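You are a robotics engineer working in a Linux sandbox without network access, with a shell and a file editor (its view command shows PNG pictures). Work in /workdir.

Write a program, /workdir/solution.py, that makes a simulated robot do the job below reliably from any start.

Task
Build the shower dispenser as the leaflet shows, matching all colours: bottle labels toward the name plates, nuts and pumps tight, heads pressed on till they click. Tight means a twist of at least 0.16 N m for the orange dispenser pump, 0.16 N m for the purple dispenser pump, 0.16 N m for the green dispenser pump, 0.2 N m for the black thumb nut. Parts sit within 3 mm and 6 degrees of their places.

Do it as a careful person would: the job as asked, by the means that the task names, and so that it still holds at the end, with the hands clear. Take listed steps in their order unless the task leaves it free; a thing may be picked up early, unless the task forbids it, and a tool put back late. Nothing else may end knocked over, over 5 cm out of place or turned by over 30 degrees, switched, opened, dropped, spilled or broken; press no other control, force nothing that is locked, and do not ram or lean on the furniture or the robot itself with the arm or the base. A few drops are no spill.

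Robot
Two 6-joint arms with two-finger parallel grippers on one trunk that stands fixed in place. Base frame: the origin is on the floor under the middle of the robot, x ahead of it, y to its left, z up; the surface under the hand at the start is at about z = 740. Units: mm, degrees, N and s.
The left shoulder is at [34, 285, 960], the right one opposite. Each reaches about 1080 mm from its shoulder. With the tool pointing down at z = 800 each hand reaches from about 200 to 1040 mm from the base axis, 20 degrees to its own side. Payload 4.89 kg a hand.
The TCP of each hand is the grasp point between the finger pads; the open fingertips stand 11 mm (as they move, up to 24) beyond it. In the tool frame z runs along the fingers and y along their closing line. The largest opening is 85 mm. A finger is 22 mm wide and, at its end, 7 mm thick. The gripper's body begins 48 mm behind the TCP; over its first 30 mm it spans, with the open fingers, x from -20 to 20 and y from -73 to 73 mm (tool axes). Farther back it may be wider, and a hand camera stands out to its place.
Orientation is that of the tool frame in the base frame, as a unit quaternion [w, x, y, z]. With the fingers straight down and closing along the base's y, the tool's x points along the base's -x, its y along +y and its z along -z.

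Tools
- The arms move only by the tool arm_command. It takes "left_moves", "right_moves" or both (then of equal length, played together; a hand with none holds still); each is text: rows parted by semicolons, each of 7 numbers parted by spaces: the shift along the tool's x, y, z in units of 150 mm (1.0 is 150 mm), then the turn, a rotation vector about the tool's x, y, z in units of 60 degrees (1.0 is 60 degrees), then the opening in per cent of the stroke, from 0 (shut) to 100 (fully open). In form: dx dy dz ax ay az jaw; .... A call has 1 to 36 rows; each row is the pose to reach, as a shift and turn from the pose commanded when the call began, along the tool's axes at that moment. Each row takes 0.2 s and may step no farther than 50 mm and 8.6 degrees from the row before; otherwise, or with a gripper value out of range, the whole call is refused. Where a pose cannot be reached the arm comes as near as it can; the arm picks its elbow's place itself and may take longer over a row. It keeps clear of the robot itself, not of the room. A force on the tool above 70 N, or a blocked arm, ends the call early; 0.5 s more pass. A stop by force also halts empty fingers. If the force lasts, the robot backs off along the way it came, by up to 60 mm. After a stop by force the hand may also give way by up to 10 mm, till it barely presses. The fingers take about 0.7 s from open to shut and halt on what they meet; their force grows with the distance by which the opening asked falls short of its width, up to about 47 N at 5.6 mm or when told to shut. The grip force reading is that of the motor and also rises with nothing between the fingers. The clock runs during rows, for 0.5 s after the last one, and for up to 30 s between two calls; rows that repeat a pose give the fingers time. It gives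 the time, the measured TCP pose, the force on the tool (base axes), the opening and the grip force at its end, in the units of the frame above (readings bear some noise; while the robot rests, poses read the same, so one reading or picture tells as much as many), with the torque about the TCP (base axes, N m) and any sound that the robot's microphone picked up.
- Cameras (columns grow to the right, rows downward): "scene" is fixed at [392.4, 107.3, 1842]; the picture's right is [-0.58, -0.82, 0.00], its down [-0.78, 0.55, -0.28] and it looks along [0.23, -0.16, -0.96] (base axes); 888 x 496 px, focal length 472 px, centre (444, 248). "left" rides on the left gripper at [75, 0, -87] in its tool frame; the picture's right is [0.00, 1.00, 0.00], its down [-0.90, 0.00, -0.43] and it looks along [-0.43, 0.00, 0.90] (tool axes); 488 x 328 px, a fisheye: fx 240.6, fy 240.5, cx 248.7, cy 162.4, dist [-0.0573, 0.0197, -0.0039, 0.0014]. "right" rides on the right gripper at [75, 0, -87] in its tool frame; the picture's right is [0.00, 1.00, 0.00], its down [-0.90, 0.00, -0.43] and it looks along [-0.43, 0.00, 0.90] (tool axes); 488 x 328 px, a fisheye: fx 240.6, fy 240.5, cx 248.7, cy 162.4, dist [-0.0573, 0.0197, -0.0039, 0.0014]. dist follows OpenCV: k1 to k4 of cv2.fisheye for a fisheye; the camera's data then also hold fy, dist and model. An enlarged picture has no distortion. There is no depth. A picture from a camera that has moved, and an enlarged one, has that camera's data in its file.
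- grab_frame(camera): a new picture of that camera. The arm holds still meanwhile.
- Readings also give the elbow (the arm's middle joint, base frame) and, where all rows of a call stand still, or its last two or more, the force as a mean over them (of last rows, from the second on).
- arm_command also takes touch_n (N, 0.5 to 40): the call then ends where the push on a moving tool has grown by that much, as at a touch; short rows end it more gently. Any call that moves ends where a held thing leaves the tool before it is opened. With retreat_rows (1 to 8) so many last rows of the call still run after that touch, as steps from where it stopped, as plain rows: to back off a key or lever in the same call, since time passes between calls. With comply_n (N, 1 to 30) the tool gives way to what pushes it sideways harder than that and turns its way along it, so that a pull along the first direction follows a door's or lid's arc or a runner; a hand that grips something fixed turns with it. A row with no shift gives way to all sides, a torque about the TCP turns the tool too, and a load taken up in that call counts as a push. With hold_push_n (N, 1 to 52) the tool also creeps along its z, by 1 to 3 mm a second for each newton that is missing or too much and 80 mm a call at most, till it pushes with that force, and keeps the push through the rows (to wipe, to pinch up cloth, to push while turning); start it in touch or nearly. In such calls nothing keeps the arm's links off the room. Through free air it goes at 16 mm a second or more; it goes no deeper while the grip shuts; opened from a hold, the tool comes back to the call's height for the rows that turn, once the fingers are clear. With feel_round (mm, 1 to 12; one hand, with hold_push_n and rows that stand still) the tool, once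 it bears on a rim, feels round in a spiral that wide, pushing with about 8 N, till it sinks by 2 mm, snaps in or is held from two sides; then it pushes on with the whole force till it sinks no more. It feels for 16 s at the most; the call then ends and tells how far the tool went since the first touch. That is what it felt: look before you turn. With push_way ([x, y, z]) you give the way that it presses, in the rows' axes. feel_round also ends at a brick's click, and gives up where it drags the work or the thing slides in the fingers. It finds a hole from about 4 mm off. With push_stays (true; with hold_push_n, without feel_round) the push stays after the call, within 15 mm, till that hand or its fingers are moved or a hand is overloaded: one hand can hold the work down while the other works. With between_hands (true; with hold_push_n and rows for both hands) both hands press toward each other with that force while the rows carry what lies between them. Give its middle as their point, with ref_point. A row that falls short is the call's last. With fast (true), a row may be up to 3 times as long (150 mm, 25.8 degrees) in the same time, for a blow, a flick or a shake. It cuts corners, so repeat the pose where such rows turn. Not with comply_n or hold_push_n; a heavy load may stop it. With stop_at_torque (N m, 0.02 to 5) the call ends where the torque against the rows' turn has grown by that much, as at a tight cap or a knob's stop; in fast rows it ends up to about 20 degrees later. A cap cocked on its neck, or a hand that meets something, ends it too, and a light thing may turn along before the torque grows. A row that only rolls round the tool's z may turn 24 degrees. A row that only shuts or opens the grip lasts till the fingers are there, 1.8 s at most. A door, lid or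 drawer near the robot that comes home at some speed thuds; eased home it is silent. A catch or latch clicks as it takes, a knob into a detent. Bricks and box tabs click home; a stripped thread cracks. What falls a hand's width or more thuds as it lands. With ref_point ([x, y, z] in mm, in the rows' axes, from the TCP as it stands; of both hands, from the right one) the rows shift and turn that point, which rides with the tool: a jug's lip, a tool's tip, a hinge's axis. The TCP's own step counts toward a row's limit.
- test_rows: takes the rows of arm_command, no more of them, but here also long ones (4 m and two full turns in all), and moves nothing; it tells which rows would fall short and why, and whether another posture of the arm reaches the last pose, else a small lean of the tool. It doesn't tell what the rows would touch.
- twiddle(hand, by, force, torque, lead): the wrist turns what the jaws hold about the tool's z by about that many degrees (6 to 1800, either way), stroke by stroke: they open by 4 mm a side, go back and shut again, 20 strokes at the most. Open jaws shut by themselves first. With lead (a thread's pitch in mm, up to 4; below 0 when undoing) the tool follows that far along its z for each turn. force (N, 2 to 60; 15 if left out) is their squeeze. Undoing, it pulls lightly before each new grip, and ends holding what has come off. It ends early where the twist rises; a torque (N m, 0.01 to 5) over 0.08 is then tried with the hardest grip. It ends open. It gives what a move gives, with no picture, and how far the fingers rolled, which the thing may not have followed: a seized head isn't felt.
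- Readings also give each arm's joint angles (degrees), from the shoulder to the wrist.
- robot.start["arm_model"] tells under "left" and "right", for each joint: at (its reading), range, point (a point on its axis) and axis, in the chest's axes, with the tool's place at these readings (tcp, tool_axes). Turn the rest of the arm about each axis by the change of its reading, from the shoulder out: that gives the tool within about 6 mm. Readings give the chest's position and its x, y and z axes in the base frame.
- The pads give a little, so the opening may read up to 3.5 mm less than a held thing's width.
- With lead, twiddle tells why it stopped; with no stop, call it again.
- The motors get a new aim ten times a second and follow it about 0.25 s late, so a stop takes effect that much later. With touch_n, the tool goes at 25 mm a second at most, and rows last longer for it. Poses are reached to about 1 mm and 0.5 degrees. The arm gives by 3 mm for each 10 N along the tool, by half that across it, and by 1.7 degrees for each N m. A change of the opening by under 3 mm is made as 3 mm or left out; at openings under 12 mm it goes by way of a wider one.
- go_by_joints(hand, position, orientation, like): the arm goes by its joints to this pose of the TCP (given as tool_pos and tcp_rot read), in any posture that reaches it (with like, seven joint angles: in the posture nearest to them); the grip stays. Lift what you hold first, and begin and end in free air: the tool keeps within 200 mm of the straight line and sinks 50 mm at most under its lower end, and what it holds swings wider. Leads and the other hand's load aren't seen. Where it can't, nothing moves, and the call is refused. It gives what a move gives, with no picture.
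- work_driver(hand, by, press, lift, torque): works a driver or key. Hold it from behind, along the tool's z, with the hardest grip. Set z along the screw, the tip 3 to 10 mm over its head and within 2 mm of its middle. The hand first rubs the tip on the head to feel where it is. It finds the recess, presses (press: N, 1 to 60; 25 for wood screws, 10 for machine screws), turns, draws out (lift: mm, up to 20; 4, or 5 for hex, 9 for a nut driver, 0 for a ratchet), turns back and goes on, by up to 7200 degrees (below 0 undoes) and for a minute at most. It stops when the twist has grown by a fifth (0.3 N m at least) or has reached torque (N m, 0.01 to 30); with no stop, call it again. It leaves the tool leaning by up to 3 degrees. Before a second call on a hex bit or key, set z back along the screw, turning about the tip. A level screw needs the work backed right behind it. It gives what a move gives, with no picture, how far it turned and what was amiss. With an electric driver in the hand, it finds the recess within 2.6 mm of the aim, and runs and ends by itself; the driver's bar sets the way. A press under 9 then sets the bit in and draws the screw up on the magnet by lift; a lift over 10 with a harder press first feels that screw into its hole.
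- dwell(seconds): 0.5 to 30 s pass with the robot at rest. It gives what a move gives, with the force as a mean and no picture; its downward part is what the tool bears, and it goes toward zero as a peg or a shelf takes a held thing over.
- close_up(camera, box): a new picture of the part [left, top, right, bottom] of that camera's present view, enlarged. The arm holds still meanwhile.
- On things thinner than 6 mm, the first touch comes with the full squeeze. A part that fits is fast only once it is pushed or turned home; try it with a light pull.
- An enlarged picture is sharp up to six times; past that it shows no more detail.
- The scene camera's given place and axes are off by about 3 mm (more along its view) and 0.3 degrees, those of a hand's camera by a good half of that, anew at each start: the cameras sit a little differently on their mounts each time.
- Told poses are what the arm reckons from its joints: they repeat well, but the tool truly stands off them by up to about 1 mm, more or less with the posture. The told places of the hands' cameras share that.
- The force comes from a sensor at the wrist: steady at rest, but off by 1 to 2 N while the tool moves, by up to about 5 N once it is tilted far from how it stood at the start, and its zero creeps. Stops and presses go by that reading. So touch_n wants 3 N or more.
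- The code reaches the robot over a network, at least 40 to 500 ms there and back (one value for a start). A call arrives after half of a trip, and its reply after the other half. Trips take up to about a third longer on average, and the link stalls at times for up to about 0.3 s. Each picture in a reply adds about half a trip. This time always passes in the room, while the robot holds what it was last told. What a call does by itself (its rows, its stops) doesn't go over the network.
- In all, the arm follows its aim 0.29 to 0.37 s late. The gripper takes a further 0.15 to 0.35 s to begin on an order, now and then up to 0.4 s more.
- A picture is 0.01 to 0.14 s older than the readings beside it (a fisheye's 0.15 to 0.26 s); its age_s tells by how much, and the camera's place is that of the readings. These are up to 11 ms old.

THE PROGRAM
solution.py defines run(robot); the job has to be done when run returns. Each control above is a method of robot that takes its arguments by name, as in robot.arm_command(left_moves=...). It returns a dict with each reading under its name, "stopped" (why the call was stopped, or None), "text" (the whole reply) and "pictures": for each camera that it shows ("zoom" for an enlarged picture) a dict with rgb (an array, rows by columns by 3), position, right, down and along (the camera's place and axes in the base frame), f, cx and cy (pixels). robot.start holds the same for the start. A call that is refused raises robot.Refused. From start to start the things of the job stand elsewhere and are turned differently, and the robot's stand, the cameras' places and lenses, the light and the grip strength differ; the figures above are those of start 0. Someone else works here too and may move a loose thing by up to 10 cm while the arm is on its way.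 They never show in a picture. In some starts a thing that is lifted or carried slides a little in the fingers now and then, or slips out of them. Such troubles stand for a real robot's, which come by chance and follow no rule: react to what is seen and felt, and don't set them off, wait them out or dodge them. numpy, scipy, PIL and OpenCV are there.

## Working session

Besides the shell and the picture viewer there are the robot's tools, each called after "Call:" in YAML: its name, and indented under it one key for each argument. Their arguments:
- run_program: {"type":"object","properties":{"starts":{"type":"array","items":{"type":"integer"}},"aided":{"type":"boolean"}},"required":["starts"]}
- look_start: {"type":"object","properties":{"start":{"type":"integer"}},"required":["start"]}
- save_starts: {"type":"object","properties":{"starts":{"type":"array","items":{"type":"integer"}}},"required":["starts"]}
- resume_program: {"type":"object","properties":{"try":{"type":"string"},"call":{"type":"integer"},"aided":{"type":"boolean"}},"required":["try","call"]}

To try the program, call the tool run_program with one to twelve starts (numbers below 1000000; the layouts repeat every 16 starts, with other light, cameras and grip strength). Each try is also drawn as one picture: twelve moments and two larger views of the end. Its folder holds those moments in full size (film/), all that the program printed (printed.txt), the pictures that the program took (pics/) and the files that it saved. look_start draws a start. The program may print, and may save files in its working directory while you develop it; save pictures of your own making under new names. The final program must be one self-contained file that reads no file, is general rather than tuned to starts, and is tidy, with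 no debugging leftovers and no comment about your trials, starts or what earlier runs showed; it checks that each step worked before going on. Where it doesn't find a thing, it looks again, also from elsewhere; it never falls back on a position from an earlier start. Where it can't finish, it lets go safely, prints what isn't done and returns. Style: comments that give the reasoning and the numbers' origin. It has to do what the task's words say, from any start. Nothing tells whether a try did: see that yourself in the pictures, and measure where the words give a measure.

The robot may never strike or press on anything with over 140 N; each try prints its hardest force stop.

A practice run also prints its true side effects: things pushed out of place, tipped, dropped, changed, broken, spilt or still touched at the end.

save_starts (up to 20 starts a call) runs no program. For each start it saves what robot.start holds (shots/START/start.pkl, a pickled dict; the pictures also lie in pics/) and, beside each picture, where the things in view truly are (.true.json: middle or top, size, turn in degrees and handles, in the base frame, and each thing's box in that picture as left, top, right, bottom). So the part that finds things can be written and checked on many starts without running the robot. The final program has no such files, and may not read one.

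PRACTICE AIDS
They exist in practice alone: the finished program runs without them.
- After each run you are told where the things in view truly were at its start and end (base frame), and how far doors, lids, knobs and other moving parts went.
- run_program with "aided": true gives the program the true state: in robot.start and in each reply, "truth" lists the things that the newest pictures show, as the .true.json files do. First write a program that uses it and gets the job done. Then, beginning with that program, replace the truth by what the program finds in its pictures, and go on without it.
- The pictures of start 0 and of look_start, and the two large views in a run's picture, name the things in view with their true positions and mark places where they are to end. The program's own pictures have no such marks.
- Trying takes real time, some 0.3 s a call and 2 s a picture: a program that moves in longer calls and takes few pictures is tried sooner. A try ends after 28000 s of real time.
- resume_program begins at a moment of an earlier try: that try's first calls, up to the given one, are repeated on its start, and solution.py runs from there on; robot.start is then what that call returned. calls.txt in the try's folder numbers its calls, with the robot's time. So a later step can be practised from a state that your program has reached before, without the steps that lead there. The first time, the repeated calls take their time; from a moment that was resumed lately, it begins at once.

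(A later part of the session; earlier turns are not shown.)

```bash
cd /workdir/dev; wc -l src/*.py *.py; cat build.sh; cat src/00_head.py src/10_shapes.py
```

```text
   118 src/00_head.py
   222 src/10_shapes.py
   158 src/20_arm.py
   348 src/30_view.py
   206 src/40_recognise.py
   226 src/50_plan.py
   346 src/60_bench.py
   422 src/70_job.py
     9 cases.py
    45 data.py
    85 drop.py
    80 dry.py
    23 e1.py
    28 e2.py
    28 e3.py
    30 e4.py
    38 e5.py
     8 ed.py
    16 heads.py
    40 hooks.py
    16 mont.py
    18 rep.py
    21 replay.py
    92 spy.py
    20 t_watch.py
    75 x0.py
  2718 total
#!/bin/bash
# build.sh [extra dev files]: the sources, then whatever overrides them for an experiment
cd /workdir/dev; cat src/*.py "$@" > ../solution.py; python3 -m py_compile ../solution.py && wc -l ../solution.py
"""Builds the three-bottle shower dispenser of the leaflet.

Order of the leaflet: bottles, spacer tubes, lock bar, thumb nuts, pumps, heads.
Each part is found by fitting its shape to pictures of the hand cameras, gripped where the
hand has room, measured again in the fingers, fitted by touch and then checked.

Units: mm, degrees, N, N m. A pose is a 4 x 4 matrix in the robot's base frame.
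"""
import collections
import contextlib
import copy
import functools
import heapq
import itertools
import re

import cv2
import numpy as np
from scipy.spatial.transform import Rotation


class Trouble(Exception):
    """A step did not work out; whoever catches it looks again and retries."""


# ---------------------------------------------------------------------------------------------
# Poses
# ---------------------------------------------------------------------------------------------

X, Y, Z = np.eye(3)
DOWN = np.diag([-1.0, 1.0, -1.0])  # fingers down, closing along y, camera on the robot's side


def vec(*values):
    return np.array(values, float)


def norm(v):
    return float(np.linalg.norm(v))


def unit(v):
    return v / max(norm(v), 1e-9)


def wrap(angle, period=360.0):
    return (angle + period / 2) % period - period / 2


def turn(rotvec):
    """Rotation matrix of a rotation vector in degrees."""
    return cv2.Rodrigues(np.radians(np.asarray(rotvec, float)))[0]


def turn_of(R):
    """Rotation vector, in degrees, of a rotation matrix."""
    return np.degrees(Rotation.from_matrix(R).as_rotvec())


def swing(a, b):
    """The smallest turn (rotation vector) that takes the unit vector a to b."""
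    axis = np.cross(a, b)
    angle = np.degrees(np.arctan2(norm(axis), a @ b))
    return angle * (unit(axis) if norm(axis) > 1e-9 else X)


def pose(p=(0, 0, 0), R=None):
    T = np.eye(4)
    T[:3, 3] = p
    if R is not None:
        T[:3, :3] = R
    return T


def upright(p, yaw=0.0):
    return pose(p, turn(yaw * Z))


def inverse(T):
    return pose(-T[:3, :3].T @ T[:3, 3], T[:3, :3].T)


def apply(T, points):
    return np.asarray(points, float) @ T[:3, :3].T + T[:3, 3]


def shifted(T, by):
    return pose(T[:3, 3] + by, T[:3, :3])


def at_height(T, z):
    return shifted(T, (z - T[2, 3]) * Z)


def tilt_of(T):
    """Angle between a thing's own z and the vertical."""
    return float(np.degrees(np.arccos(np.clip(T[2, 2], -1, 1))))


def heading(v):
    return float(np.degrees(np.arctan2(v[1], v[0])))


def yaw_of(T):
    """Heading of a thing's own x once the thing is set upright the shortest way."""
    return heading(turn(swing(T[:3, 2], Z)) @ T[:3, 0])


def tool_down(p, yaw=0.0, lean=(0, 0, 0)):
    """A tool pose: fingers down, turned by yaw, then leant about a level rotation vector."""
    return pose(p, turn(lean) @ turn(yaw * Z) @ DOWN)


def yaw_and_lean(T):
    lean = swing(-Z, T[:3, 2])
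    return heading(-(turn(-lean) @ T[:3, 0])), lean


# ---------------------------------------------------------------------------------------------
# Shapes. All sizes are measured on the kit, in pictures from known camera places.
# ---------------------------------------------------------------------------------------------

def box_distance(points, half, radius):
    """Signed distance of points from a centred box whose upright edges are rounded."""
    d = np.abs(points) - half
    x, y, z = d[..., 0] + radius, d[..., 1] + radius, d[..., 2]
    side = np.hypot(np.maximum(x, 0), np.maximum(y, 0)) + np.minimum(np.maximum(x, y), 0) - radius
    return np.hypot(np.maximum(side, 0), np.maximum(z, 0)) + np.minimum(np.maximum(side, z), 0)


class Block:
    """A convex piece: a box whose upright edges are rounded (a cylinder, if fully so).

    bevel rounds off the (bottom, top) edges; it shows in pictures but is too small to count
    for collisions.
    """

    def __init__(self, x, y, z, radius=0.0, bevel=(0.0, 0.0)):
        self.centre = np.mean([x, y, z], axis=1)
        self.half = np.ptp(np.array([x, y, z], float), axis=1) / 2
        self.radius = radius
        self.slack = 0.15 + 0.5 * max(*bevel, radius if radius < self.half[0] else 0)
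        steps = 1 if radius == 0 else 3 if radius < 3 else 8
        angles = np.radians([90 * (q + (i + 0.5) / steps) for q in range(4) for i in range(steps)])
        out = np.c_[np.cos(angles), np.sin(angles)]
        rim = self.centre[:2] + np.sign(out) * (self.half[:2] - radius) + out * radius
        rings = []
        for level, inward, size in ((min(z), 1, bevel[0]), (max(z), -1, bevel[1])):
            for a in np.radians([0, 45, 90] if size else [0]):
                height = level + inward * size * (1 - np.sin(a))
                rings.append(np.c_[rim - out * size * (1 - np.cos(a)), np.full(len(rim), height)])
        self.points = np.vstack(rings)

    def entry(self, eye, rays):
        """After how many ray lengths each ray enters this piece; infinite if it misses.

        Eye and rays are in the owner's frame. The piece is shrunk a little, so that it does not
        hide its own edges.
        """
        start, half = eye - self.centre, self.half - self.slack
        rays = np.where(np.abs(rays) < 1e-9, 1e-9, rays)
        a, b = (-half - start) / rays, (half - start) / rays
        enter, leave = np.minimum(a, b).max(1), np.maximum(a, b).min(1)
        if self.radius >= self.half[0]:
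            square = (rays[:, :2] ** 2).sum(1)
            mid = -(rays[:, :2] @ start[:2]) / square
            root = np.sqrt(np.maximum(mid ** 2 - (start[:2] @ start[:2] - half[0] ** 2) / square, 0))
            enter, leave = np.maximum(enter, mid - root), np.minimum(leave, mid + root)
        return np.where(leave > np.maximum(enter, 0), enter, np.inf)


def about(middle, half):
    return middle - half, middle + half


def rod(diameter, z, at=(0, 0), bevel=(0.0, 0.0)):
    r = diameter / 2
    return Block(about(at[0], r), about(at[1], r), z, r, bevel)


def ring(diameter, z, at=(0, 0), count=20):
    """A level circle as short segments."""
    a = np.linspace(0, 2 * np.pi, count + 1)
    r = diameter / 2 / np.cos(np.pi / count)  # so that the segments' middles lie on the circle
    corners = np.c_[at[0] + r * np.cos(a), at[1] + r * np.sin(a), np.full(count + 1, z)]
    return np.stack([corners[:-1], corners[1:]], 1)


def trace(corners, z, step=6.0):
    """A level polyline as short segments."""
    segments = []
    for a, b in zip(corners, corners[1:]):
        ends = np.linspace((*a, z), (*b, z), int(norm(np.subtract(a, b)) / step) + 2)
        segments.append(np.stack([ends[:-1], ends[1:]], 1))
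    return np.vstack(segments)


def oblong(x, y, z, step=6.0):
    return trace([(x[0], y[0]), (x[1], y[0]), (x[1], y[1]), (x[0], y[1]), (x[0], y[0])], z, step)


def skin(blocks, spacing):
    """Points spread over the blocks, to test them against obstacles."""
    points = []
    for b in blocks:
        axes = [np.linspace(c - h, c + h, int(2 * h / spacing) + 2) for c, h in zip(b.centre, b.half)]
        grid = np.stack(np.meshgrid(*axes), -1).reshape(-1, 3)
        depth = box_distance(grid - b.centre, b.half, b.radius)
        points.append(grid[(depth > -0.7 * spacing) & (depth < 0.01)])
        if b.radius:
            points.append(b.points[::2])
    return np.vstack(points)


class Shape:
    """Convex blocks, of which some count as outline, and further sharp edges (marks)."""

    def __init__(self, blocks, marks=(), outlined=slice(None)):
        self.blocks, self.outlined = blocks, blocks[outlined]
        self.marks = np.vstack(marks) if marks else np.zeros((0, 2, 3))
        self.points = np.vstack([b.points for b in blocks])
        self.bulk = np.average([b.centre for b in blocks], 0, [b.half.prod() for b in blocks])
        self.radius = np.linalg.norm(self.points - self.bulk, axis=1).max()

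    def skin(self):
        return skin(self.blocks, 12)


BAY_Y = (58.0, 0.0, -58.0)
STUD_Y = (104.0, -104.0)
PLATE_TOP, STUD_TOP = 5.0, 121.0

# A part's frame: z along its axis, up when fitted; x toward its label or nozzle.
# Its first block is the one that bears its colour.
BOTTLE = Shape([Block((-22, 22), (-22, 22), (0, 92), 3.5, (1.8, 0.3)),
                rod(22.5, (92, 120), bevel=(0, 1.6))], [ring(17, 120)])
SPACER = Shape([rod(15, (0, 95))], [ring(15, 95), ring(9.6, 95)])
BAR = Shape([Block((-20, 20), (-118, 118), (0, 8))],
            [oblong((-20, 20), (-118, 118), 8)] + [ring(24.8, 8, (0, y)) for y in BAY_Y]
            + [ring(9.6, 8, (0, y), 12) for y in STUD_Y], outlined=slice(0))
NUT = Shape([rod(25.7, (3.8, 14)), rod(16.5, (0, 3.8))],
            [ring(25.7, 14), ring(9.5, 14, count=14), ring(9.5, 0, count=14), ring(16.5, 0)])
PUMP = Shape([rod(32.8, (0, 17)), rod(8, (17, 34), bevel=(0, 1.0)), rod(5, (-66, 0))],
             [ring(32.8, 17), ring(6, 34, count=12)])
HEAD = Shape([rod(21, (0, 19), bevel=(0, 2.2)),
              Block((9, 24.8), (-3.8, 3.8), (12.3, 18), 1.2, (1.2, 1.2))],
             [ring(18.1, 19), ring(20.8, 0), ring(10, 0, count=12)])

# The bracket's frame: origin under its middle, x away from the name plates, y along it.
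BRACKET = Shape([rod(8, (PLATE_TOP, STUD_TOP), (0, y), (0, 1.2)) for y in STUD_Y]
                + [Block((-30, 30), (-118, 118), (0, PLATE_TOP)),
                   Block((-30, -23), (-87, 87), (PLATE_TOP, 22)),
                   Block((23, 30), (-87, 87), (PLATE_TOP, 34))],
                [ring(5.6, STUD_TOP, (0, y), 12) for y in STUD_Y]
                + [trace([(-29.3, 89 * s), (-29.3, 117.3 * s), (29.3, 117.3 * s), (29.3, 89 * s)],
                         PLATE_TOP, 4.0) for s in (1, -1)], outlined=slice(2))

# The parts board's frame: origin in the middle of its top, axes as the bracket's.
BOARD_HALF, BOARD_THICK = vec(165, 390), 9.0
BRACKET_AT, BAR_AT = vec(45, 0, 0), vec(-95, 0, 12)
PEGS_AT = (vec(0, 230, 0), vec(0, 310, 0))
RACK_SEATS = [vec(110, y, 76) for y in (-214, -280, -346)]
BOARD = Shape([Block(about(0, BOARD_HALF[0]), about(0, BOARD_HALF[1]), (-BOARD_THICK, 0))],
              [oblong(about(0, BOARD_HALF[0]), about(0, BOARD_HALF[1]), 0, 15.0)], outlined=slice(0))
WOODWORK = Shape([Block(about(110, 22), about(-280, 98), (68, 76))]  # the rack for the pumps
                 + [Block(about(110, 22), about(y, 5), (0, 68)) for y in (-187, -373)]
                 + [Block(about(45 + x, 6), about(y, 15), (0, 6))  # the stops round the bracket
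                    for x in (-37, 37) for y in (-99, 99)]
                 + [Block(about(45, 20), about(y, 6), (0, 6)) for y in (-125, 125)]
                 + [Block(about(-95, 25), about(y, 5), (0, 12)) for y in (-81, 81)]  # under the bar
                 + [rod(8, (0, 14), at[:2]) for at in PEGS_AT])
# The table ends 215 mm before the board's middle and 700 mm to either side, close to walls.
TABLE_FRONT, TABLE_SIDE = -215.0, 700.0
TABLE = Shape([Block((TABLE_FRONT, 620), about(0, TABLE_SIDE), (-BOARD_THICK - 100, -BOARD_THICK))])
WALLS = Shape([Block((-900, 900), (s * (TABLE_SIDE + 5), s * 900), (-700, 900)) for s in (1, -1)]
              + [Block((600, 900), (-900, 900), (-700, 900))])

# The leaflet is an A3 card that leans back by 27 degrees. Its frame: origin in the middle of its
# lower edge, x up the card, z out of its face.
LEAFLET = Shape([Block((0, 297), (-210, 210), (-4, 0))], [oblong((0, 297), (-210, 210), 0, 12.0)],
                outlined=slice(0))
LEAFLET_LEAN = turn(-63 * Y)
# The scene camera places it to about 15 mm.
LEAFLET_ROOM = Shape([Block((-20, 320), (-232, 232), (-60, 18))])


# The gripper, in its tool frame. The sizes are those of the robot's description.
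CAMERA = pose((75, 0, -87), np.array([[0, 1, 0], [-0.9026, 0, -0.4305], [-0.4305, 0, 0.9026]]).T)
FULL_OPEN = 85.0
# The robot's trunk, in the base frame. The wrist is kept 110 mm off it: its own 60 mm and the
# margin at which the robot refuses to go on.
TRUNK = Block((-130, 110), (-330, 330), (0, 1050))


def tip_reach(opening):
    """How far the fingertips stand beyond the TCP: 11 mm open, 24 mm nearly shut.

    The fingers swing on 57 mm links, which stand straight at an opening of 11 mm.
    """
    return np.sqrt(57.4 ** 2 - (opening / 2 - 5.5) ** 2) - 32.9


def finger_blocks(opening):
    """Both fingers: tip, upper half of the pad and the links up to the gripper's body."""
    tip, y = tip_reach(opening), opening / 2
    blocks = []
    for s in (1, -1):
        blocks += [Block((-11, 11), (s * y, s * (y + 8)), (tip - 16, tip)),
                   Block((-11, 11), (s * y, s * (y + 14)), (tip - 38, tip - 16)),
                   Block((-19, 19), (s * min(y + 3, 25), s * (y + 33)), (-48, tip - 38))]
    return blocks


HAND_BODY = [Block((-20, 20), (-73, 73), (-78, -48)), rod(80, (-150, -78)),
             Block((55, 98), (-22, 22), (-118, -72)), Block((35, 75), (-12, 12), (-135, -100))]


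class Thing:
    """A shape at a pose."""

    def __init__(self, shape, T, colour=None):
        self.shape, self.T, self.colour = shape, T, colour

    def at(self, T):
        return Thing(self.shape, T, self.colour)

    @property
    def points(self):
        return apply(self.T, self.shape.points)

    @property
    def middle(self):
        return apply(self.T, self.shape.bulk)

    def entry(self, eye, rays):
        eye, rays = apply(inverse(self.T), eye), rays @ self.T[:3, :3]
        return np.min([b.entry(eye, rays) for b in self.shape.blocks], axis=0)
```

```bash
cd /workdir/dev; cat src/20_arm.py
```

```text
# ---------------------------------------------------------------------------------------------
# Arms
# ---------------------------------------------------------------------------------------------

# roll is the last joint's angle and balls are points along the links. spare tells how far the arm
# is from its limits: 1 stands for 5 degrees at a joint, or 10 mm from full stretch or the trunk.
Posture = collections.namedtuple("Posture", "roll balls spare")
OUT_OF_REACH = Posture(0.0, None, -np.inf)


class Arm:
    """One arm: its kinematics, and moves given as poses in the base frame."""

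    # Link lengths, read off arm_model: upper arm, forearm, sideways offset of the wrist,
    # wrist link, and from the wrist's crossing point to the TCP.
    UPPER, FORE, OFFSET, WRIST, HAND = 425.0, 392.0, 134.0, 100.0, 242.0
    ROLL_LIMIT = 168.0  # the last joint stops at 175

    def __init__(self, robot, side):
        self.robot, self.side = robot, side
        self.sign = 1 if side == "left" else -1
        model = robot.start["arm_model"][side]
        self.shoulder = vec(*robot.start["chest position"]) + model["point"][0]
        self.ranges = np.array(model["range"], float)
        self.lens = robot.start["pictures"][side]
        self.camera = Camera()
        self.heard = ""
        self.way_in = []  # the last poses by which the hand came down from free air
        self.mishaps = []  # poses that it failed to reach, or to grip at
        self.read(robot.start)
        self.jaw = min(self.width, FULL_OPEN)

    def read(self, reply):
        w, x, y, z = reply[self.side + "_tcp_rot"]
        self.T = pose(reply[self.side + "_tool_pos"], Rotation.from_quat([x, y, z, w]).as_matrix())
        self.width = reply[self.side + "_gripper_width"]
        self.force = vec(*reply[self.side + "_ft_force"])
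        self.torque = vec(*reply[self.side + "_ft_torque"])
        self.stopped, self.text = reply["stopped"], reply["text"]
        self.heard += "".join(line for line in self.text.split("\n") if line.startswith("heard"))

    def solve(self, T):
        """Inverse kinematics, elbow up."""
        z = T[:3, 2]
        crossing = T[:3, 3] - self.HAND * z
        reach = crossing - self.shoulder
        if norm(reach[:2]) < 2 * self.OFFSET:
            return OUT_OF_REACH
        bearing = np.radians(heading(reach)) + self.sign * np.arcsin(self.OFFSET / norm(reach[:2]))
        ahead = vec(np.cos(bearing), np.sin(bearing), 0)
        left = vec(-ahead[1], ahead[0], 0)
        link = unit(np.cross(z, left))
        wrist = crossing - self.WRIST * link + self.sign * self.OFFSET * left
        span = wrist - self.shoulder
        cosine = (span @ span - self.UPPER ** 2 - self.FORE ** 2) / (2 * self.UPPER * self.FORE)
        if abs(cosine) > 1:
            return OUT_OF_REACH
        bend = np.arccos(cosine)
        upper = (np.arctan2(span @ ahead, span[2])
                 - np.arctan2(self.FORE * np.sin(bend), self.UPPER + self.FORE * cosine))
        pitch = upper + bend - np.arctan2(link @ ahead, link[2]) + np.pi / 2
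        elbow = self.shoulder + self.UPPER * (np.sin(upper) * ahead + np.cos(upper) * Z)
        corner = crossing - self.WRIST * link
        balls = np.array([crossing + 70 * z, crossing, crossing - 25 * z, corner, corner - 25 * link,
                          *np.linspace(wrist, elbow, 5)])
        angles, (low, high) = np.degrees([upper, bend, pitch]), self.ranges[[1, 3, 4]].T
        spare = min(*(angles - low) / 5, *(high - angles) / 5, (1 - abs(cosine)) / 0.05,
                    (box_distance(balls - TRUNK.centre, TRUNK.half, 0).min() - 110) / 10,
                    (0.95 - abs(z @ left)) / 0.05)  # the last is the wrist's singularity
        return Posture(np.degrees(np.arctan2(-T[:3, 1] @ link, -T[:3, 0] @ link)), balls, spare)

    def reaches(self, T):
        """Whether a pose is in reach, with enough to spare for later corrections."""
        posture = self.solve(T)
        return posture.spare > 1.2 and abs(posture.roll) < self.ROLL_LIMIT

    def dislike(self, T):
        """A cost for poses like those that went wrong, so that a retry is made another way."""
        return 40 * sum(norm((T - bad)[:3, 3]) < 60 and norm((T - bad)[:3, :3]) < 0.45 for bad in self.mishaps)

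    def line(self, start, end, step, angle, spare):
        """Poses along a straight line, or None. The hand turns the way that its roll allows."""
        (yaw0, lean0), (yaw1, lean1) = yaw_and_lean(start), yaw_and_lean(end)
        shift, short = end[:3, 3] - start[:3, 3], wrap(yaw1 - yaw0)
        for spin in (short, short - np.copysign(360, short)):
            count = int(max(norm(shift) / step, (abs(spin) + norm(lean1 - lean0)) / angle)) + 1
            poses = [tool_down(start[:3, 3] + f * shift, yaw0 + f * spin, lean0 + f * (lean1 - lean0))
                     for f in np.arange(count + 1) / count]
            rolls, _, spares = zip(*map(self.solve, poses))
            rolls = np.abs(np.unwrap(rolls, period=360))
            # An arm that starts near a limit may go on, as long as it gets no nearer.
            if (min(spares) > min(spare, spares[0] - 0.1)
                    and rolls.max() < max(self.ROLL_LIMIT + 4, rolls[0] + 1)):
                return poses[1:]
        return None

    def call(self, control, **arguments):
        try:
            self.read(getattr(self.robot, control)(**arguments))
        except self.robot.Refused as refusal:
            raise Trouble(f"{control} was refused: {refusal}")

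    def play(self, rows, **options):
        """Plays rows of (pose, opening). True if they all ran."""
        while rows:
            back, lines = inverse(self.T), []
            for T, jaw in rows[:36]:
                step = back @ T
                rotvec = turn_of(step[:3, :3])
                if norm(rotvec) > 170:  # a rotation vector flips at half a turn
                    break
                numbers = [*step[:3, 3] / 150, *rotvec / 60, 100 * jaw / FULL_OPEN]
                lines.append(" ".join(f"{n:.5f}" for n in numbers))
                self.jaw = jaw
            self.call("arm_command", **{self.side + "_moves": ";".join(lines)}, **options)
            if self.stopped:
                return False
            rows = rows[len(lines):]
        return True

    def move(self, *goals, step=42.0, opening=None, **options):
        """Goes through the goals in straight lines. True if nothing stopped it.

        The arm follows about 0.35 s late, so two rows of rest at each goal keep it from
        cutting the corner. A new opening is taken up after the first goal.
        """
        rows, here, jaw = [], self.T, self.jaw
        for goal in goals:
            line = self.line(here, goal, step, 7.5, spare=0.1)
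            if line is None:
                raise Trouble(f"the {self.side} arm cannot go that way")
            if goal is goals[-1] or not np.allclose(here, goal):
                rows += [(T, jaw) for T in line + [goal] * 2]
            here, jaw = goal, jaw if opening is None else opening
        return self.play(rows, **options)

    def go(self, *goals, **options):
        """A move through free air, which has to arrive; what a push has left over is made up."""
        for way in (goals, goals[-1:]):
            if not self.move(*way, **options):
                break
            off = inverse(goals[-1]) @ self.T
            if norm(off[:3, 3]) < 4 and norm(turn_of(off[:3, :3])) < 3:
                return
        if "left the tool" not in self.text:
            self.mishaps.append(goals[-1])
        raise Trouble(f"the {self.side} arm did not arrive: {self.stopped or 'out of reach'}")

    def set_jaw(self, opening):
        """A row that only works the grip lasts till the fingers are there."""
        self.play([(self.T, min(opening, FULL_OPEN))] * 2)

    def look(self, points):
        """An enlarged picture of these points by the hand's camera."""
        picture = self.robot.close_up(camera=self.side, box=zoom_box(self, points))["pictures"]["zoom"]
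        return View(picture, self.camera, [Thing(Shape(finger_blocks(self.width) + HAND_BODY[:1]), self.T)])
```

```bash
cd /workdir/dev; cat src/30_view.py
```

```text
# ---------------------------------------------------------------------------------------------
# Pictures
# ---------------------------------------------------------------------------------------------

COLOURS = ("orange", "purple", "green")


def ramp(values, low, high):
    return np.clip((values - low) / (high - low), 0, 1)


def disc(size):
    size = 2 * int(max(size, 1) / 2) + 1
    return cv2.getStructuringElement(cv2.MORPH_ELLIPSE, (size, size))


def sample(image, uv):
    uv = uv.astype(np.float32)
    return cv2.remap(image, uv[..., 0], uv[..., 1], cv2.INTER_LINEAR, borderMode=cv2.BORDER_REPLICATE)


class Camera:
    """What is learnt about a camera: how it really sits, and how it renders the board's colour."""

    def __init__(self):
        self.error = np.eye(4)
        self.tint = vec(-0.11, -0.03)  # log(R/G) and log(B/G) of the board in white light


class View:
    """A picture without distortion, with its camera's pose."""

    def __init__(self, picture, camera, hand=()):
        self.camera, self.hand = camera, hand
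        self.rgb = picture["rgb"].astype(np.float32)
        self.smooth = cv2.GaussianBlur(self.rgb, (0, 0), 0.8)
        self.size = vec(*self.rgb.shape[1::-1])
        self.f, self.centre = picture["f"], vec(picture["cx"], picture["cy"])
        self.told = pose(picture["position"], np.array([picture[k] for k in ("right", "down", "along")]).T)
        logs = np.log(cv2.GaussianBlur(self.rgb, (0, 0), 1.3) + 8)
        self.chroma = logs[..., [0, 2]] - logs[..., [1]]
        self.light = logs.mean(2)
        self.paints, self.tones = {}, {}
        self.depth = np.full(self.light.shape, np.inf, np.float32)

    def behind(self, things):
        """This view with the hand and these things standing in it, where they may hide others."""
        view, cells = copy.copy(self), self.pixels(4)
        rays = self.ray(cells).reshape(-1, 3)
        depth = np.full(len(rays), np.inf)
        for thing in [*things, *self.hand]:
            uv = self.project(thing.points)
            if (uv.max(0) > 0).all() and (uv.min(0) < self.size).all():
                depth = np.minimum(depth, thing.entry(self.eye, rays))
        depth = cv2.erode(np.minimum(depth, 1e6).reshape(cells.shape[:2]).astype(np.float32), disc(3))
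        view.depth = cv2.resize(depth, self.light.shape[::-1], interpolation=cv2.INTER_NEAREST)
        return view

    @property
    def T(self):
        return self.told @ self.camera.error

    @property
    def eye(self):
        return self.T[:3, 3]

    def project(self, points):
        local = apply(inverse(self.T), points)
        return self.centre + self.f * local[..., :2] / np.maximum(local[..., 2:], 5.0)

    def scale(self, points):
        """Pixels to the millimetre at these points."""
        return self.f / np.maximum(self.distance(points), 5.0)

    def distance(self, points):
        return (points - self.eye) @ self.T[:3, 2]

    def pixels(self, cell=1):
        """The middles of the picture's pixels, or of square cells of them."""
        return np.stack(np.meshgrid(*(np.arange((cell - 1) / 2, n, cell) for n in self.size)), -1)

    def ray(self, uv):
        """Rays through pixels, each reaching 1 mm along the camera's axis."""
        return (uv - self.centre) / self.f @ self.T[:3, :2].T + self.T[:3, 2]

    def on_level(self, uv, z):
        ray = self.ray(uv)
        return self.eye + ray * (z - self.eye[2]) / np.minimum(ray[..., 2:], -0.01)

    def holds(self, uv, margin=3):
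        return np.all((uv > margin) & (uv < self.size - 1 - margin), axis=-1)

    def shows(self, points):
        """Which points are in the picture, and not behind anything."""
        uv = self.project(points)
        seen = self.holds(uv)
        u, v = uv[seen].round().astype(int).T
        seen[seen] = self.distance(points[seen]) < self.depth[v, u] + 4
        return seen

    def hidden(self, point):
        """A mask of what stands nearer than a point."""
        return self.depth < self.distance(point) - 4

    def tone(self, blur):
        """The blurred logarithm of the picture: differences in it don't depend on the light."""
        if blur not in self.tones:
            self.tones[blur] = cv2.GaussianBlur(np.log(self.rgb + 20), (0, 0), blur)
        return self.tones[blur]

    def draw(self, things, grow=0):
        """A mask of what the things cover."""
        mask = np.zeros(self.light.shape, np.uint8)
        for thing in things:
            for block in thing.shape.blocks:
                uv = np.clip(self.project(apply(thing.T, block.points)), -2e4, 2e4)
                cv2.fillConvexPoly(mask, cv2.convexHull((uv * 8).astype(np.int32)), 1, shift=3)
        return (cv2.dilate(mask, disc(2 * grow)) if grow else mask) > 0

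    def paint(self, colour, scale):
        """How much each pixel looks like a part of this colour, from 0 to 1.

        Shadows and lamps move a colour along the warm axis only; across it lie green and purple.
        Against the board's tint, warm is 0.3 for the table, 0.55 for wood and 0.8 and more for
        orange; magenta is -0.04 for the board and 0.07 for the table and a nut.
        """
        if colour not in self.paints:
            red, blue = np.moveaxis(self.chroma - self.camera.tint.astype(np.float32), 2, 0)
            warm, magenta = red - blue, red + 0.65 * blue
            lit = ramp(self.light, 2.7, 3.0)  # the colour of near black is noise
            if colour == "green":
                paint = ramp(-magenta, 0.12, 0.24) * ramp(-red, -0.1, 0.0) * lit
            elif colour == "purple":
                paint = ramp(magenta, 0.14, 0.28) * ramp(blue, 0.0, 0.12) * lit
            elif colour == "orange":
                paint = ramp(warm, 0.45, 0.72) * ramp(red, 0.12, 0.22) * lit
            else:
                # Darker than what lies around it, and neither board-green nor table-warm.
                span = 2 * int(20 * scale) + 1
                around = cv2.morphologyEx(self.light, cv2.MORPH_CLOSE, np.ones((span, span), np.uint8))
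                dark = around - self.light
                grey = (ramp(magenta, -0.01, 0.03) * ramp(-magenta, -0.24, -0.16)
                        * ramp(0.1 * dark - warm, -0.26, -0.16))
                paint = np.maximum(grey * ramp(dark, 0.06, 0.2),
                                   ramp(dark, 0.75, 1.0) * ramp(-warm, -0.45, -0.3) * ramp(-abs(magenta), -0.25, -0.15))
            self.paints[colour] = paint.astype(np.float32)
        return self.paints[colour]

    def blobs(self, colour, scale, ignore):
        """Patches of a colour: (middle in pixels, area in square mm, mask) for each."""
        mask = ((self.paint(colour, scale) > 0.5) & ~ignore).astype(np.uint8)
        mask = cv2.morphologyEx(mask, cv2.MORPH_CLOSE, disc(2 * scale))
        mask = cv2.morphologyEx(mask, cv2.MORPH_OPEN, disc(5 * scale))
        count, labels, stats, middles = cv2.connectedComponentsWithStats(mask)
        return [(middles[i], stats[i, cv2.CC_STAT_AREA] / scale ** 2, labels == i) for i in range(1, count)]


def zoom_box(arm, points):
    """The part of a hand camera's fisheye picture that holds these points."""
    local = apply(inverse(arm.T @ CAMERA), points)
    lens = arm.lens
    K = np.array([[lens["f"], 0, lens["cx"]], [0, lens["fy"], lens["cy"]], [0, 0, 1]])
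    uv = cv2.fisheye.distortPoints((local[:, :2] / np.maximum(local[:, 2:], 1))[None], K,
                                   np.asarray(lens["dist"], float))[0]
    size = vec(*lens["rgb"].shape[1::-1]) - 1
    middle = np.clip((uv.min(0) + uv.max(0)) / 2, 30, size - 30)
    half = np.maximum(np.ptp(uv, axis=0) / 2, 30)
    return [int(n) for n in (*np.maximum(middle - half, 0), *np.minimum(middle + half, size))]


# ---------------------------------------------------------------------------------------------
# Fitting a shape to pictures
# ---------------------------------------------------------------------------------------------

# The ways in which a fit may move a thing: columns of (shift, turn) in the base frame.
FREE = np.eye(6)
ON_TABLE = FREE[:, [0, 1, 5]]
LEVEL = FREE[:, [0, 1, 2, 5]]


def edges(thing, view, count=40):
    """Points on a thing's visible edges: in space, in the picture, their normals there, and
    whether they are on the outline of its coloured part (the normal then points outward)."""
    shape, points, along, hulls = thing.shape, [], [], []
    for block in shape.outlined:
        corners = apply(thing.T, block.points)
        uv = view.project(corners).astype(np.float32)
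        loop = cv2.convexHull(uv, returnPoints=False)[:, 0]
        hulls.append(uv[loop])
        loop = np.append(loop, loop[0])
        steps = np.diff(uv[loop], axis=0)
        way = np.append(0, np.cumsum(np.hypot(*steps.T)))
        at = (np.arange(count) + 0.5) * way[-1] / count
        i = np.searchsorted(way, at) - 1
        share = ((at - way[i]) / (way[i + 1] - way[i]))[:, None]
        points.append(corners[loop[i]] * (1 - share) + corners[loop[i + 1]] * share)
        along.append(steps[i])
    marks = apply(thing.T, shape.marks)
    points = np.vstack(points + [marks.mean(1)])
    along = np.vstack(along + [view.project(marks[:, 1]) - view.project(marks[:, 0])])
    normals = along[:, ::-1] * (1, -1) / np.maximum(np.hypot(*along.T), 1e-9)[:, None]
    uv = view.project(points)
    outer = np.arange(len(uv)) < count * (min(1, len(hulls)) if shape is PUMP else len(hulls))
    for hull in hulls:
        side = np.roll(hull, -1, axis=0) - hull
        offset = (uv + normals)[:, None] - hull
        outer &= (offset[..., 0] * side[:, 1] - offset[..., 1] * side[:, 0]).max(1) > 0
    seen = view.shows(points) & (thing.entry(view.eye, points - view.eye) > 1)
    return points[seen], uv[seen], normals[seen], outer[seen]


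def edge_profiles(thing, view, width, rough):
    """How strong an edge lies at each offset (mm) across each of the thing's edge points.

    rough goes by the colour mask alone, which draws a poor first guess in from farther away.
    """
    points, uv, normals, outer = edges(thing, view)
    if rough:
        points, uv, normals, outer = points[outer], uv[outer], normals[outer], outer[outer]
    if len(points) < 4:
        return None
    scale = float(view.scale(points).mean())
    pitch = max(0.7, width * scale / 14)
    steps = pitch * np.arange(-int(width * scale / pitch) - 2, int(width * scale / pitch) + 3)
    lines = uv[:, None] + steps[:, None] * normals[:, None]
    if thing.colour:
        paint = view.paint(thing.colour, scale)
        gap = max(pitch, 2.0) * normals[:, None]
        falls = (sample(paint, lines - gap) - sample(paint, lines + gap))[:, 1:-1]
    if rough:
        strength = np.maximum(falls, 0)
    else:
        beside = normals[:, None, ::-1] * (1.5, -1.5)
        tones = sum(sample(view.smooth, lines + k * beside) for k in (-1, 0, 1)) / 3
        slope = np.linalg.norm(tones[:, 2:] - tones[:, :-2], axis=2) / (2 * min(pitch, 1.5))
        slope /= tones.mean((1, 2))[:, None] + 20
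        strength = slope / (slope + 0.06)  # a change of 6 % a pixel counts half
        if thing.colour:
            strength[outer] *= 0.55 + 0.45 * falls[outer]
    return points, uv, normals, strength, steps[1:-1] / scale


def edge_equations(thing, view, width, rough):
    """For each edge found: its point, the way that moves it across, its offset and its weight."""
    profiles = edge_profiles(thing, view, width, rough)
    if profiles is None:
        return np.zeros((0, 3)), np.zeros((0, 3)), np.zeros(0), np.zeros(0)
    points, uv, normals, strength, offsets = profiles
    peaks = (strength[:, 1:-1] >= strength[:, :-2]) & (strength[:, 1:-1] >= strength[:, 2:])
    merit = peaks * strength[:, 1:-1] * np.exp(-(offsets[1:-1] / width) ** 2)
    rows, best = np.arange(len(points)), merit.argmax(1) + 1
    before, peak, after = (strength[rows, best + k] for k in (-1, 0, 1))
    shift = np.clip(0.5 * (before - after) / np.minimum(before - 2 * peak + after, -1e-6), -0.5, 0.5)
    found = offsets[best] + shift * (offsets[1] - offsets[0])
    across = np.c_[normals, -(normals * (uv - view.centre)).sum(1) / view.f] @ view.T[:3, :3].T
    return points, across, found, ramp(peak * (merit.max(1) > 0), 0.12, 0.6)


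def moved(T, twist, pivot):
    """T after a small twist (shift, turn in radians) about a pivot."""
    R = turn(np.degrees(twist[3:]))
    return pose(pivot + R @ (T[:3, 3] - pivot) + twist[:3], R @ T[:3, :3])


def robust_step(rows, found, weights, width, damping):
    """Least squares in which edges far from the others' consensus lose their say."""
    step, say = np.zeros(rows.shape[1]), weights
    for _ in range(4):
        step = np.linalg.solve(rows.T @ (rows * say[:, None]) + np.diag(damping), rows.T @ (say * found))
        say = weights / (1 + ((found - rows @ step) / (0.25 * width)) ** 2)
    return step


def fit(thing, views, ways, widths, rough=False):
    """Moves a thing till its edges lie on those in the views."""
    for width in widths:
        parts = [edge_equations(thing, view, width, rough) for view in views]
        points, across, found, weights = (np.concatenate(column) for column in zip(*parts))
        rows = np.c_[across, np.cross(points - thing.middle, across)] @ ways
        damping = 0.05 * (ways ** 2).T @ vec(1, 1, 1, 200, 200, 200)
        twist = ways @ robust_step(rows, found, weights, width, damping)
        thing = thing.at(moved(thing.T, twist, thing.middle))
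    return thing


def support(thing, views):
    """The mean edge strength within half a millimetre of the thing's edges, from 0 to 1."""
    values = []
    for view in views:
        profiles = edge_profiles(thing, view, 1.0, False)
        if profiles is not None:
            strength, offsets = profiles[3:]
            values.append(strength[:, np.abs(offsets) <= 0.5].max(1))
    return float(np.concatenate(values).mean()) if values else 0.0


def overlap(thing, views, patches):
    """Intersection over union of the thing's outline with its colour patch in each view."""
    both = either = 0
    for view, patch in zip(views, patches):
        drawn = view.draw([thing]) & ~view.hidden(thing.middle)
        both += np.count_nonzero(drawn & patch)
        either += np.count_nonzero(drawn | patch)
    return both / max(either, 1)


def slide(thing, views, reach, step):
    """The shift, within a reach along x, y and z, that puts a thing's edges on the strongest
    edges of the views. Gives the shifted thing and that strength."""
    spans = [step * np.arange(-int(r / step), int(r / step) + 1) for r in reach]
    shifts = np.stack(np.meshgrid(*spans), -1).reshape(-1, 3)
    total, count = np.zeros(len(shifts)), 0
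    for view in views:
        points, _, normals, _ = edges(thing, view)
        if len(points) == 0:
            continue
        blur = max(0.8, 0.4 * step * float(view.scale(thing.middle)))
        uv, tone = view.project(points[None] + shifts[:, None]), view.tone(round(blur))
        slope = np.linalg.norm(sample(tone, uv + blur * normals) - sample(tone, uv - blur * normals), axis=2)
        total += (slope / (slope + 0.15) * view.holds(uv)).sum(1)
        count += len(points)
    return thing.at(shifted(thing.T, shifts[total.argmax()])), total.max() / max(count, 1)


def calibrate(things, views, camera, widths):
    """Fits level things and, with them, the error of the camera that took all the views.

    Seen with the hand turned and leant several ways, a misplaced camera makes a thing seem to
    move; the one error that keeps it still is the camera's.
    """
    for width in widths:
        rows, found, weights = [], [], []
        for (k, thing), view in itertools.product(enumerate(things), views):
            points, across, offsets, weight = edge_equations(thing, view, width, False)
            row = np.zeros((len(points), 7 + 3 * len(things)))
            R = view.T[:3, :3]
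            row[:, :6] = -np.c_[across @ R, np.cross(points - view.eye, across) @ R]
            row[:, 6] = across[:, 2]  # all stand on the same board
            row[:, 7 + 3 * k:10 + 3 * k] = np.c_[across, np.cross(points - thing.middle, across)] @ ON_TABLE
            rows.append(row), found.append(offsets), weights.append(weight)
        damping = vec(0.3, 0.3, 0.3, 3e4, 3e4, 3e4, 0.05, *[0.05, 0.05, 100] * len(things))
        step = robust_step(np.vstack(rows), np.concatenate(found), np.concatenate(weights), width, damping)
        camera.error = camera.error @ pose(step[:3], turn(np.degrees(step[3:6])))
        things = [thing.at(moved(thing.T, ON_TABLE @ step[7 + 3 * k:10 + 3 * k] + FREE[2] * step[6], thing.middle))
                  for k, thing in enumerate(things)]
    return things
```

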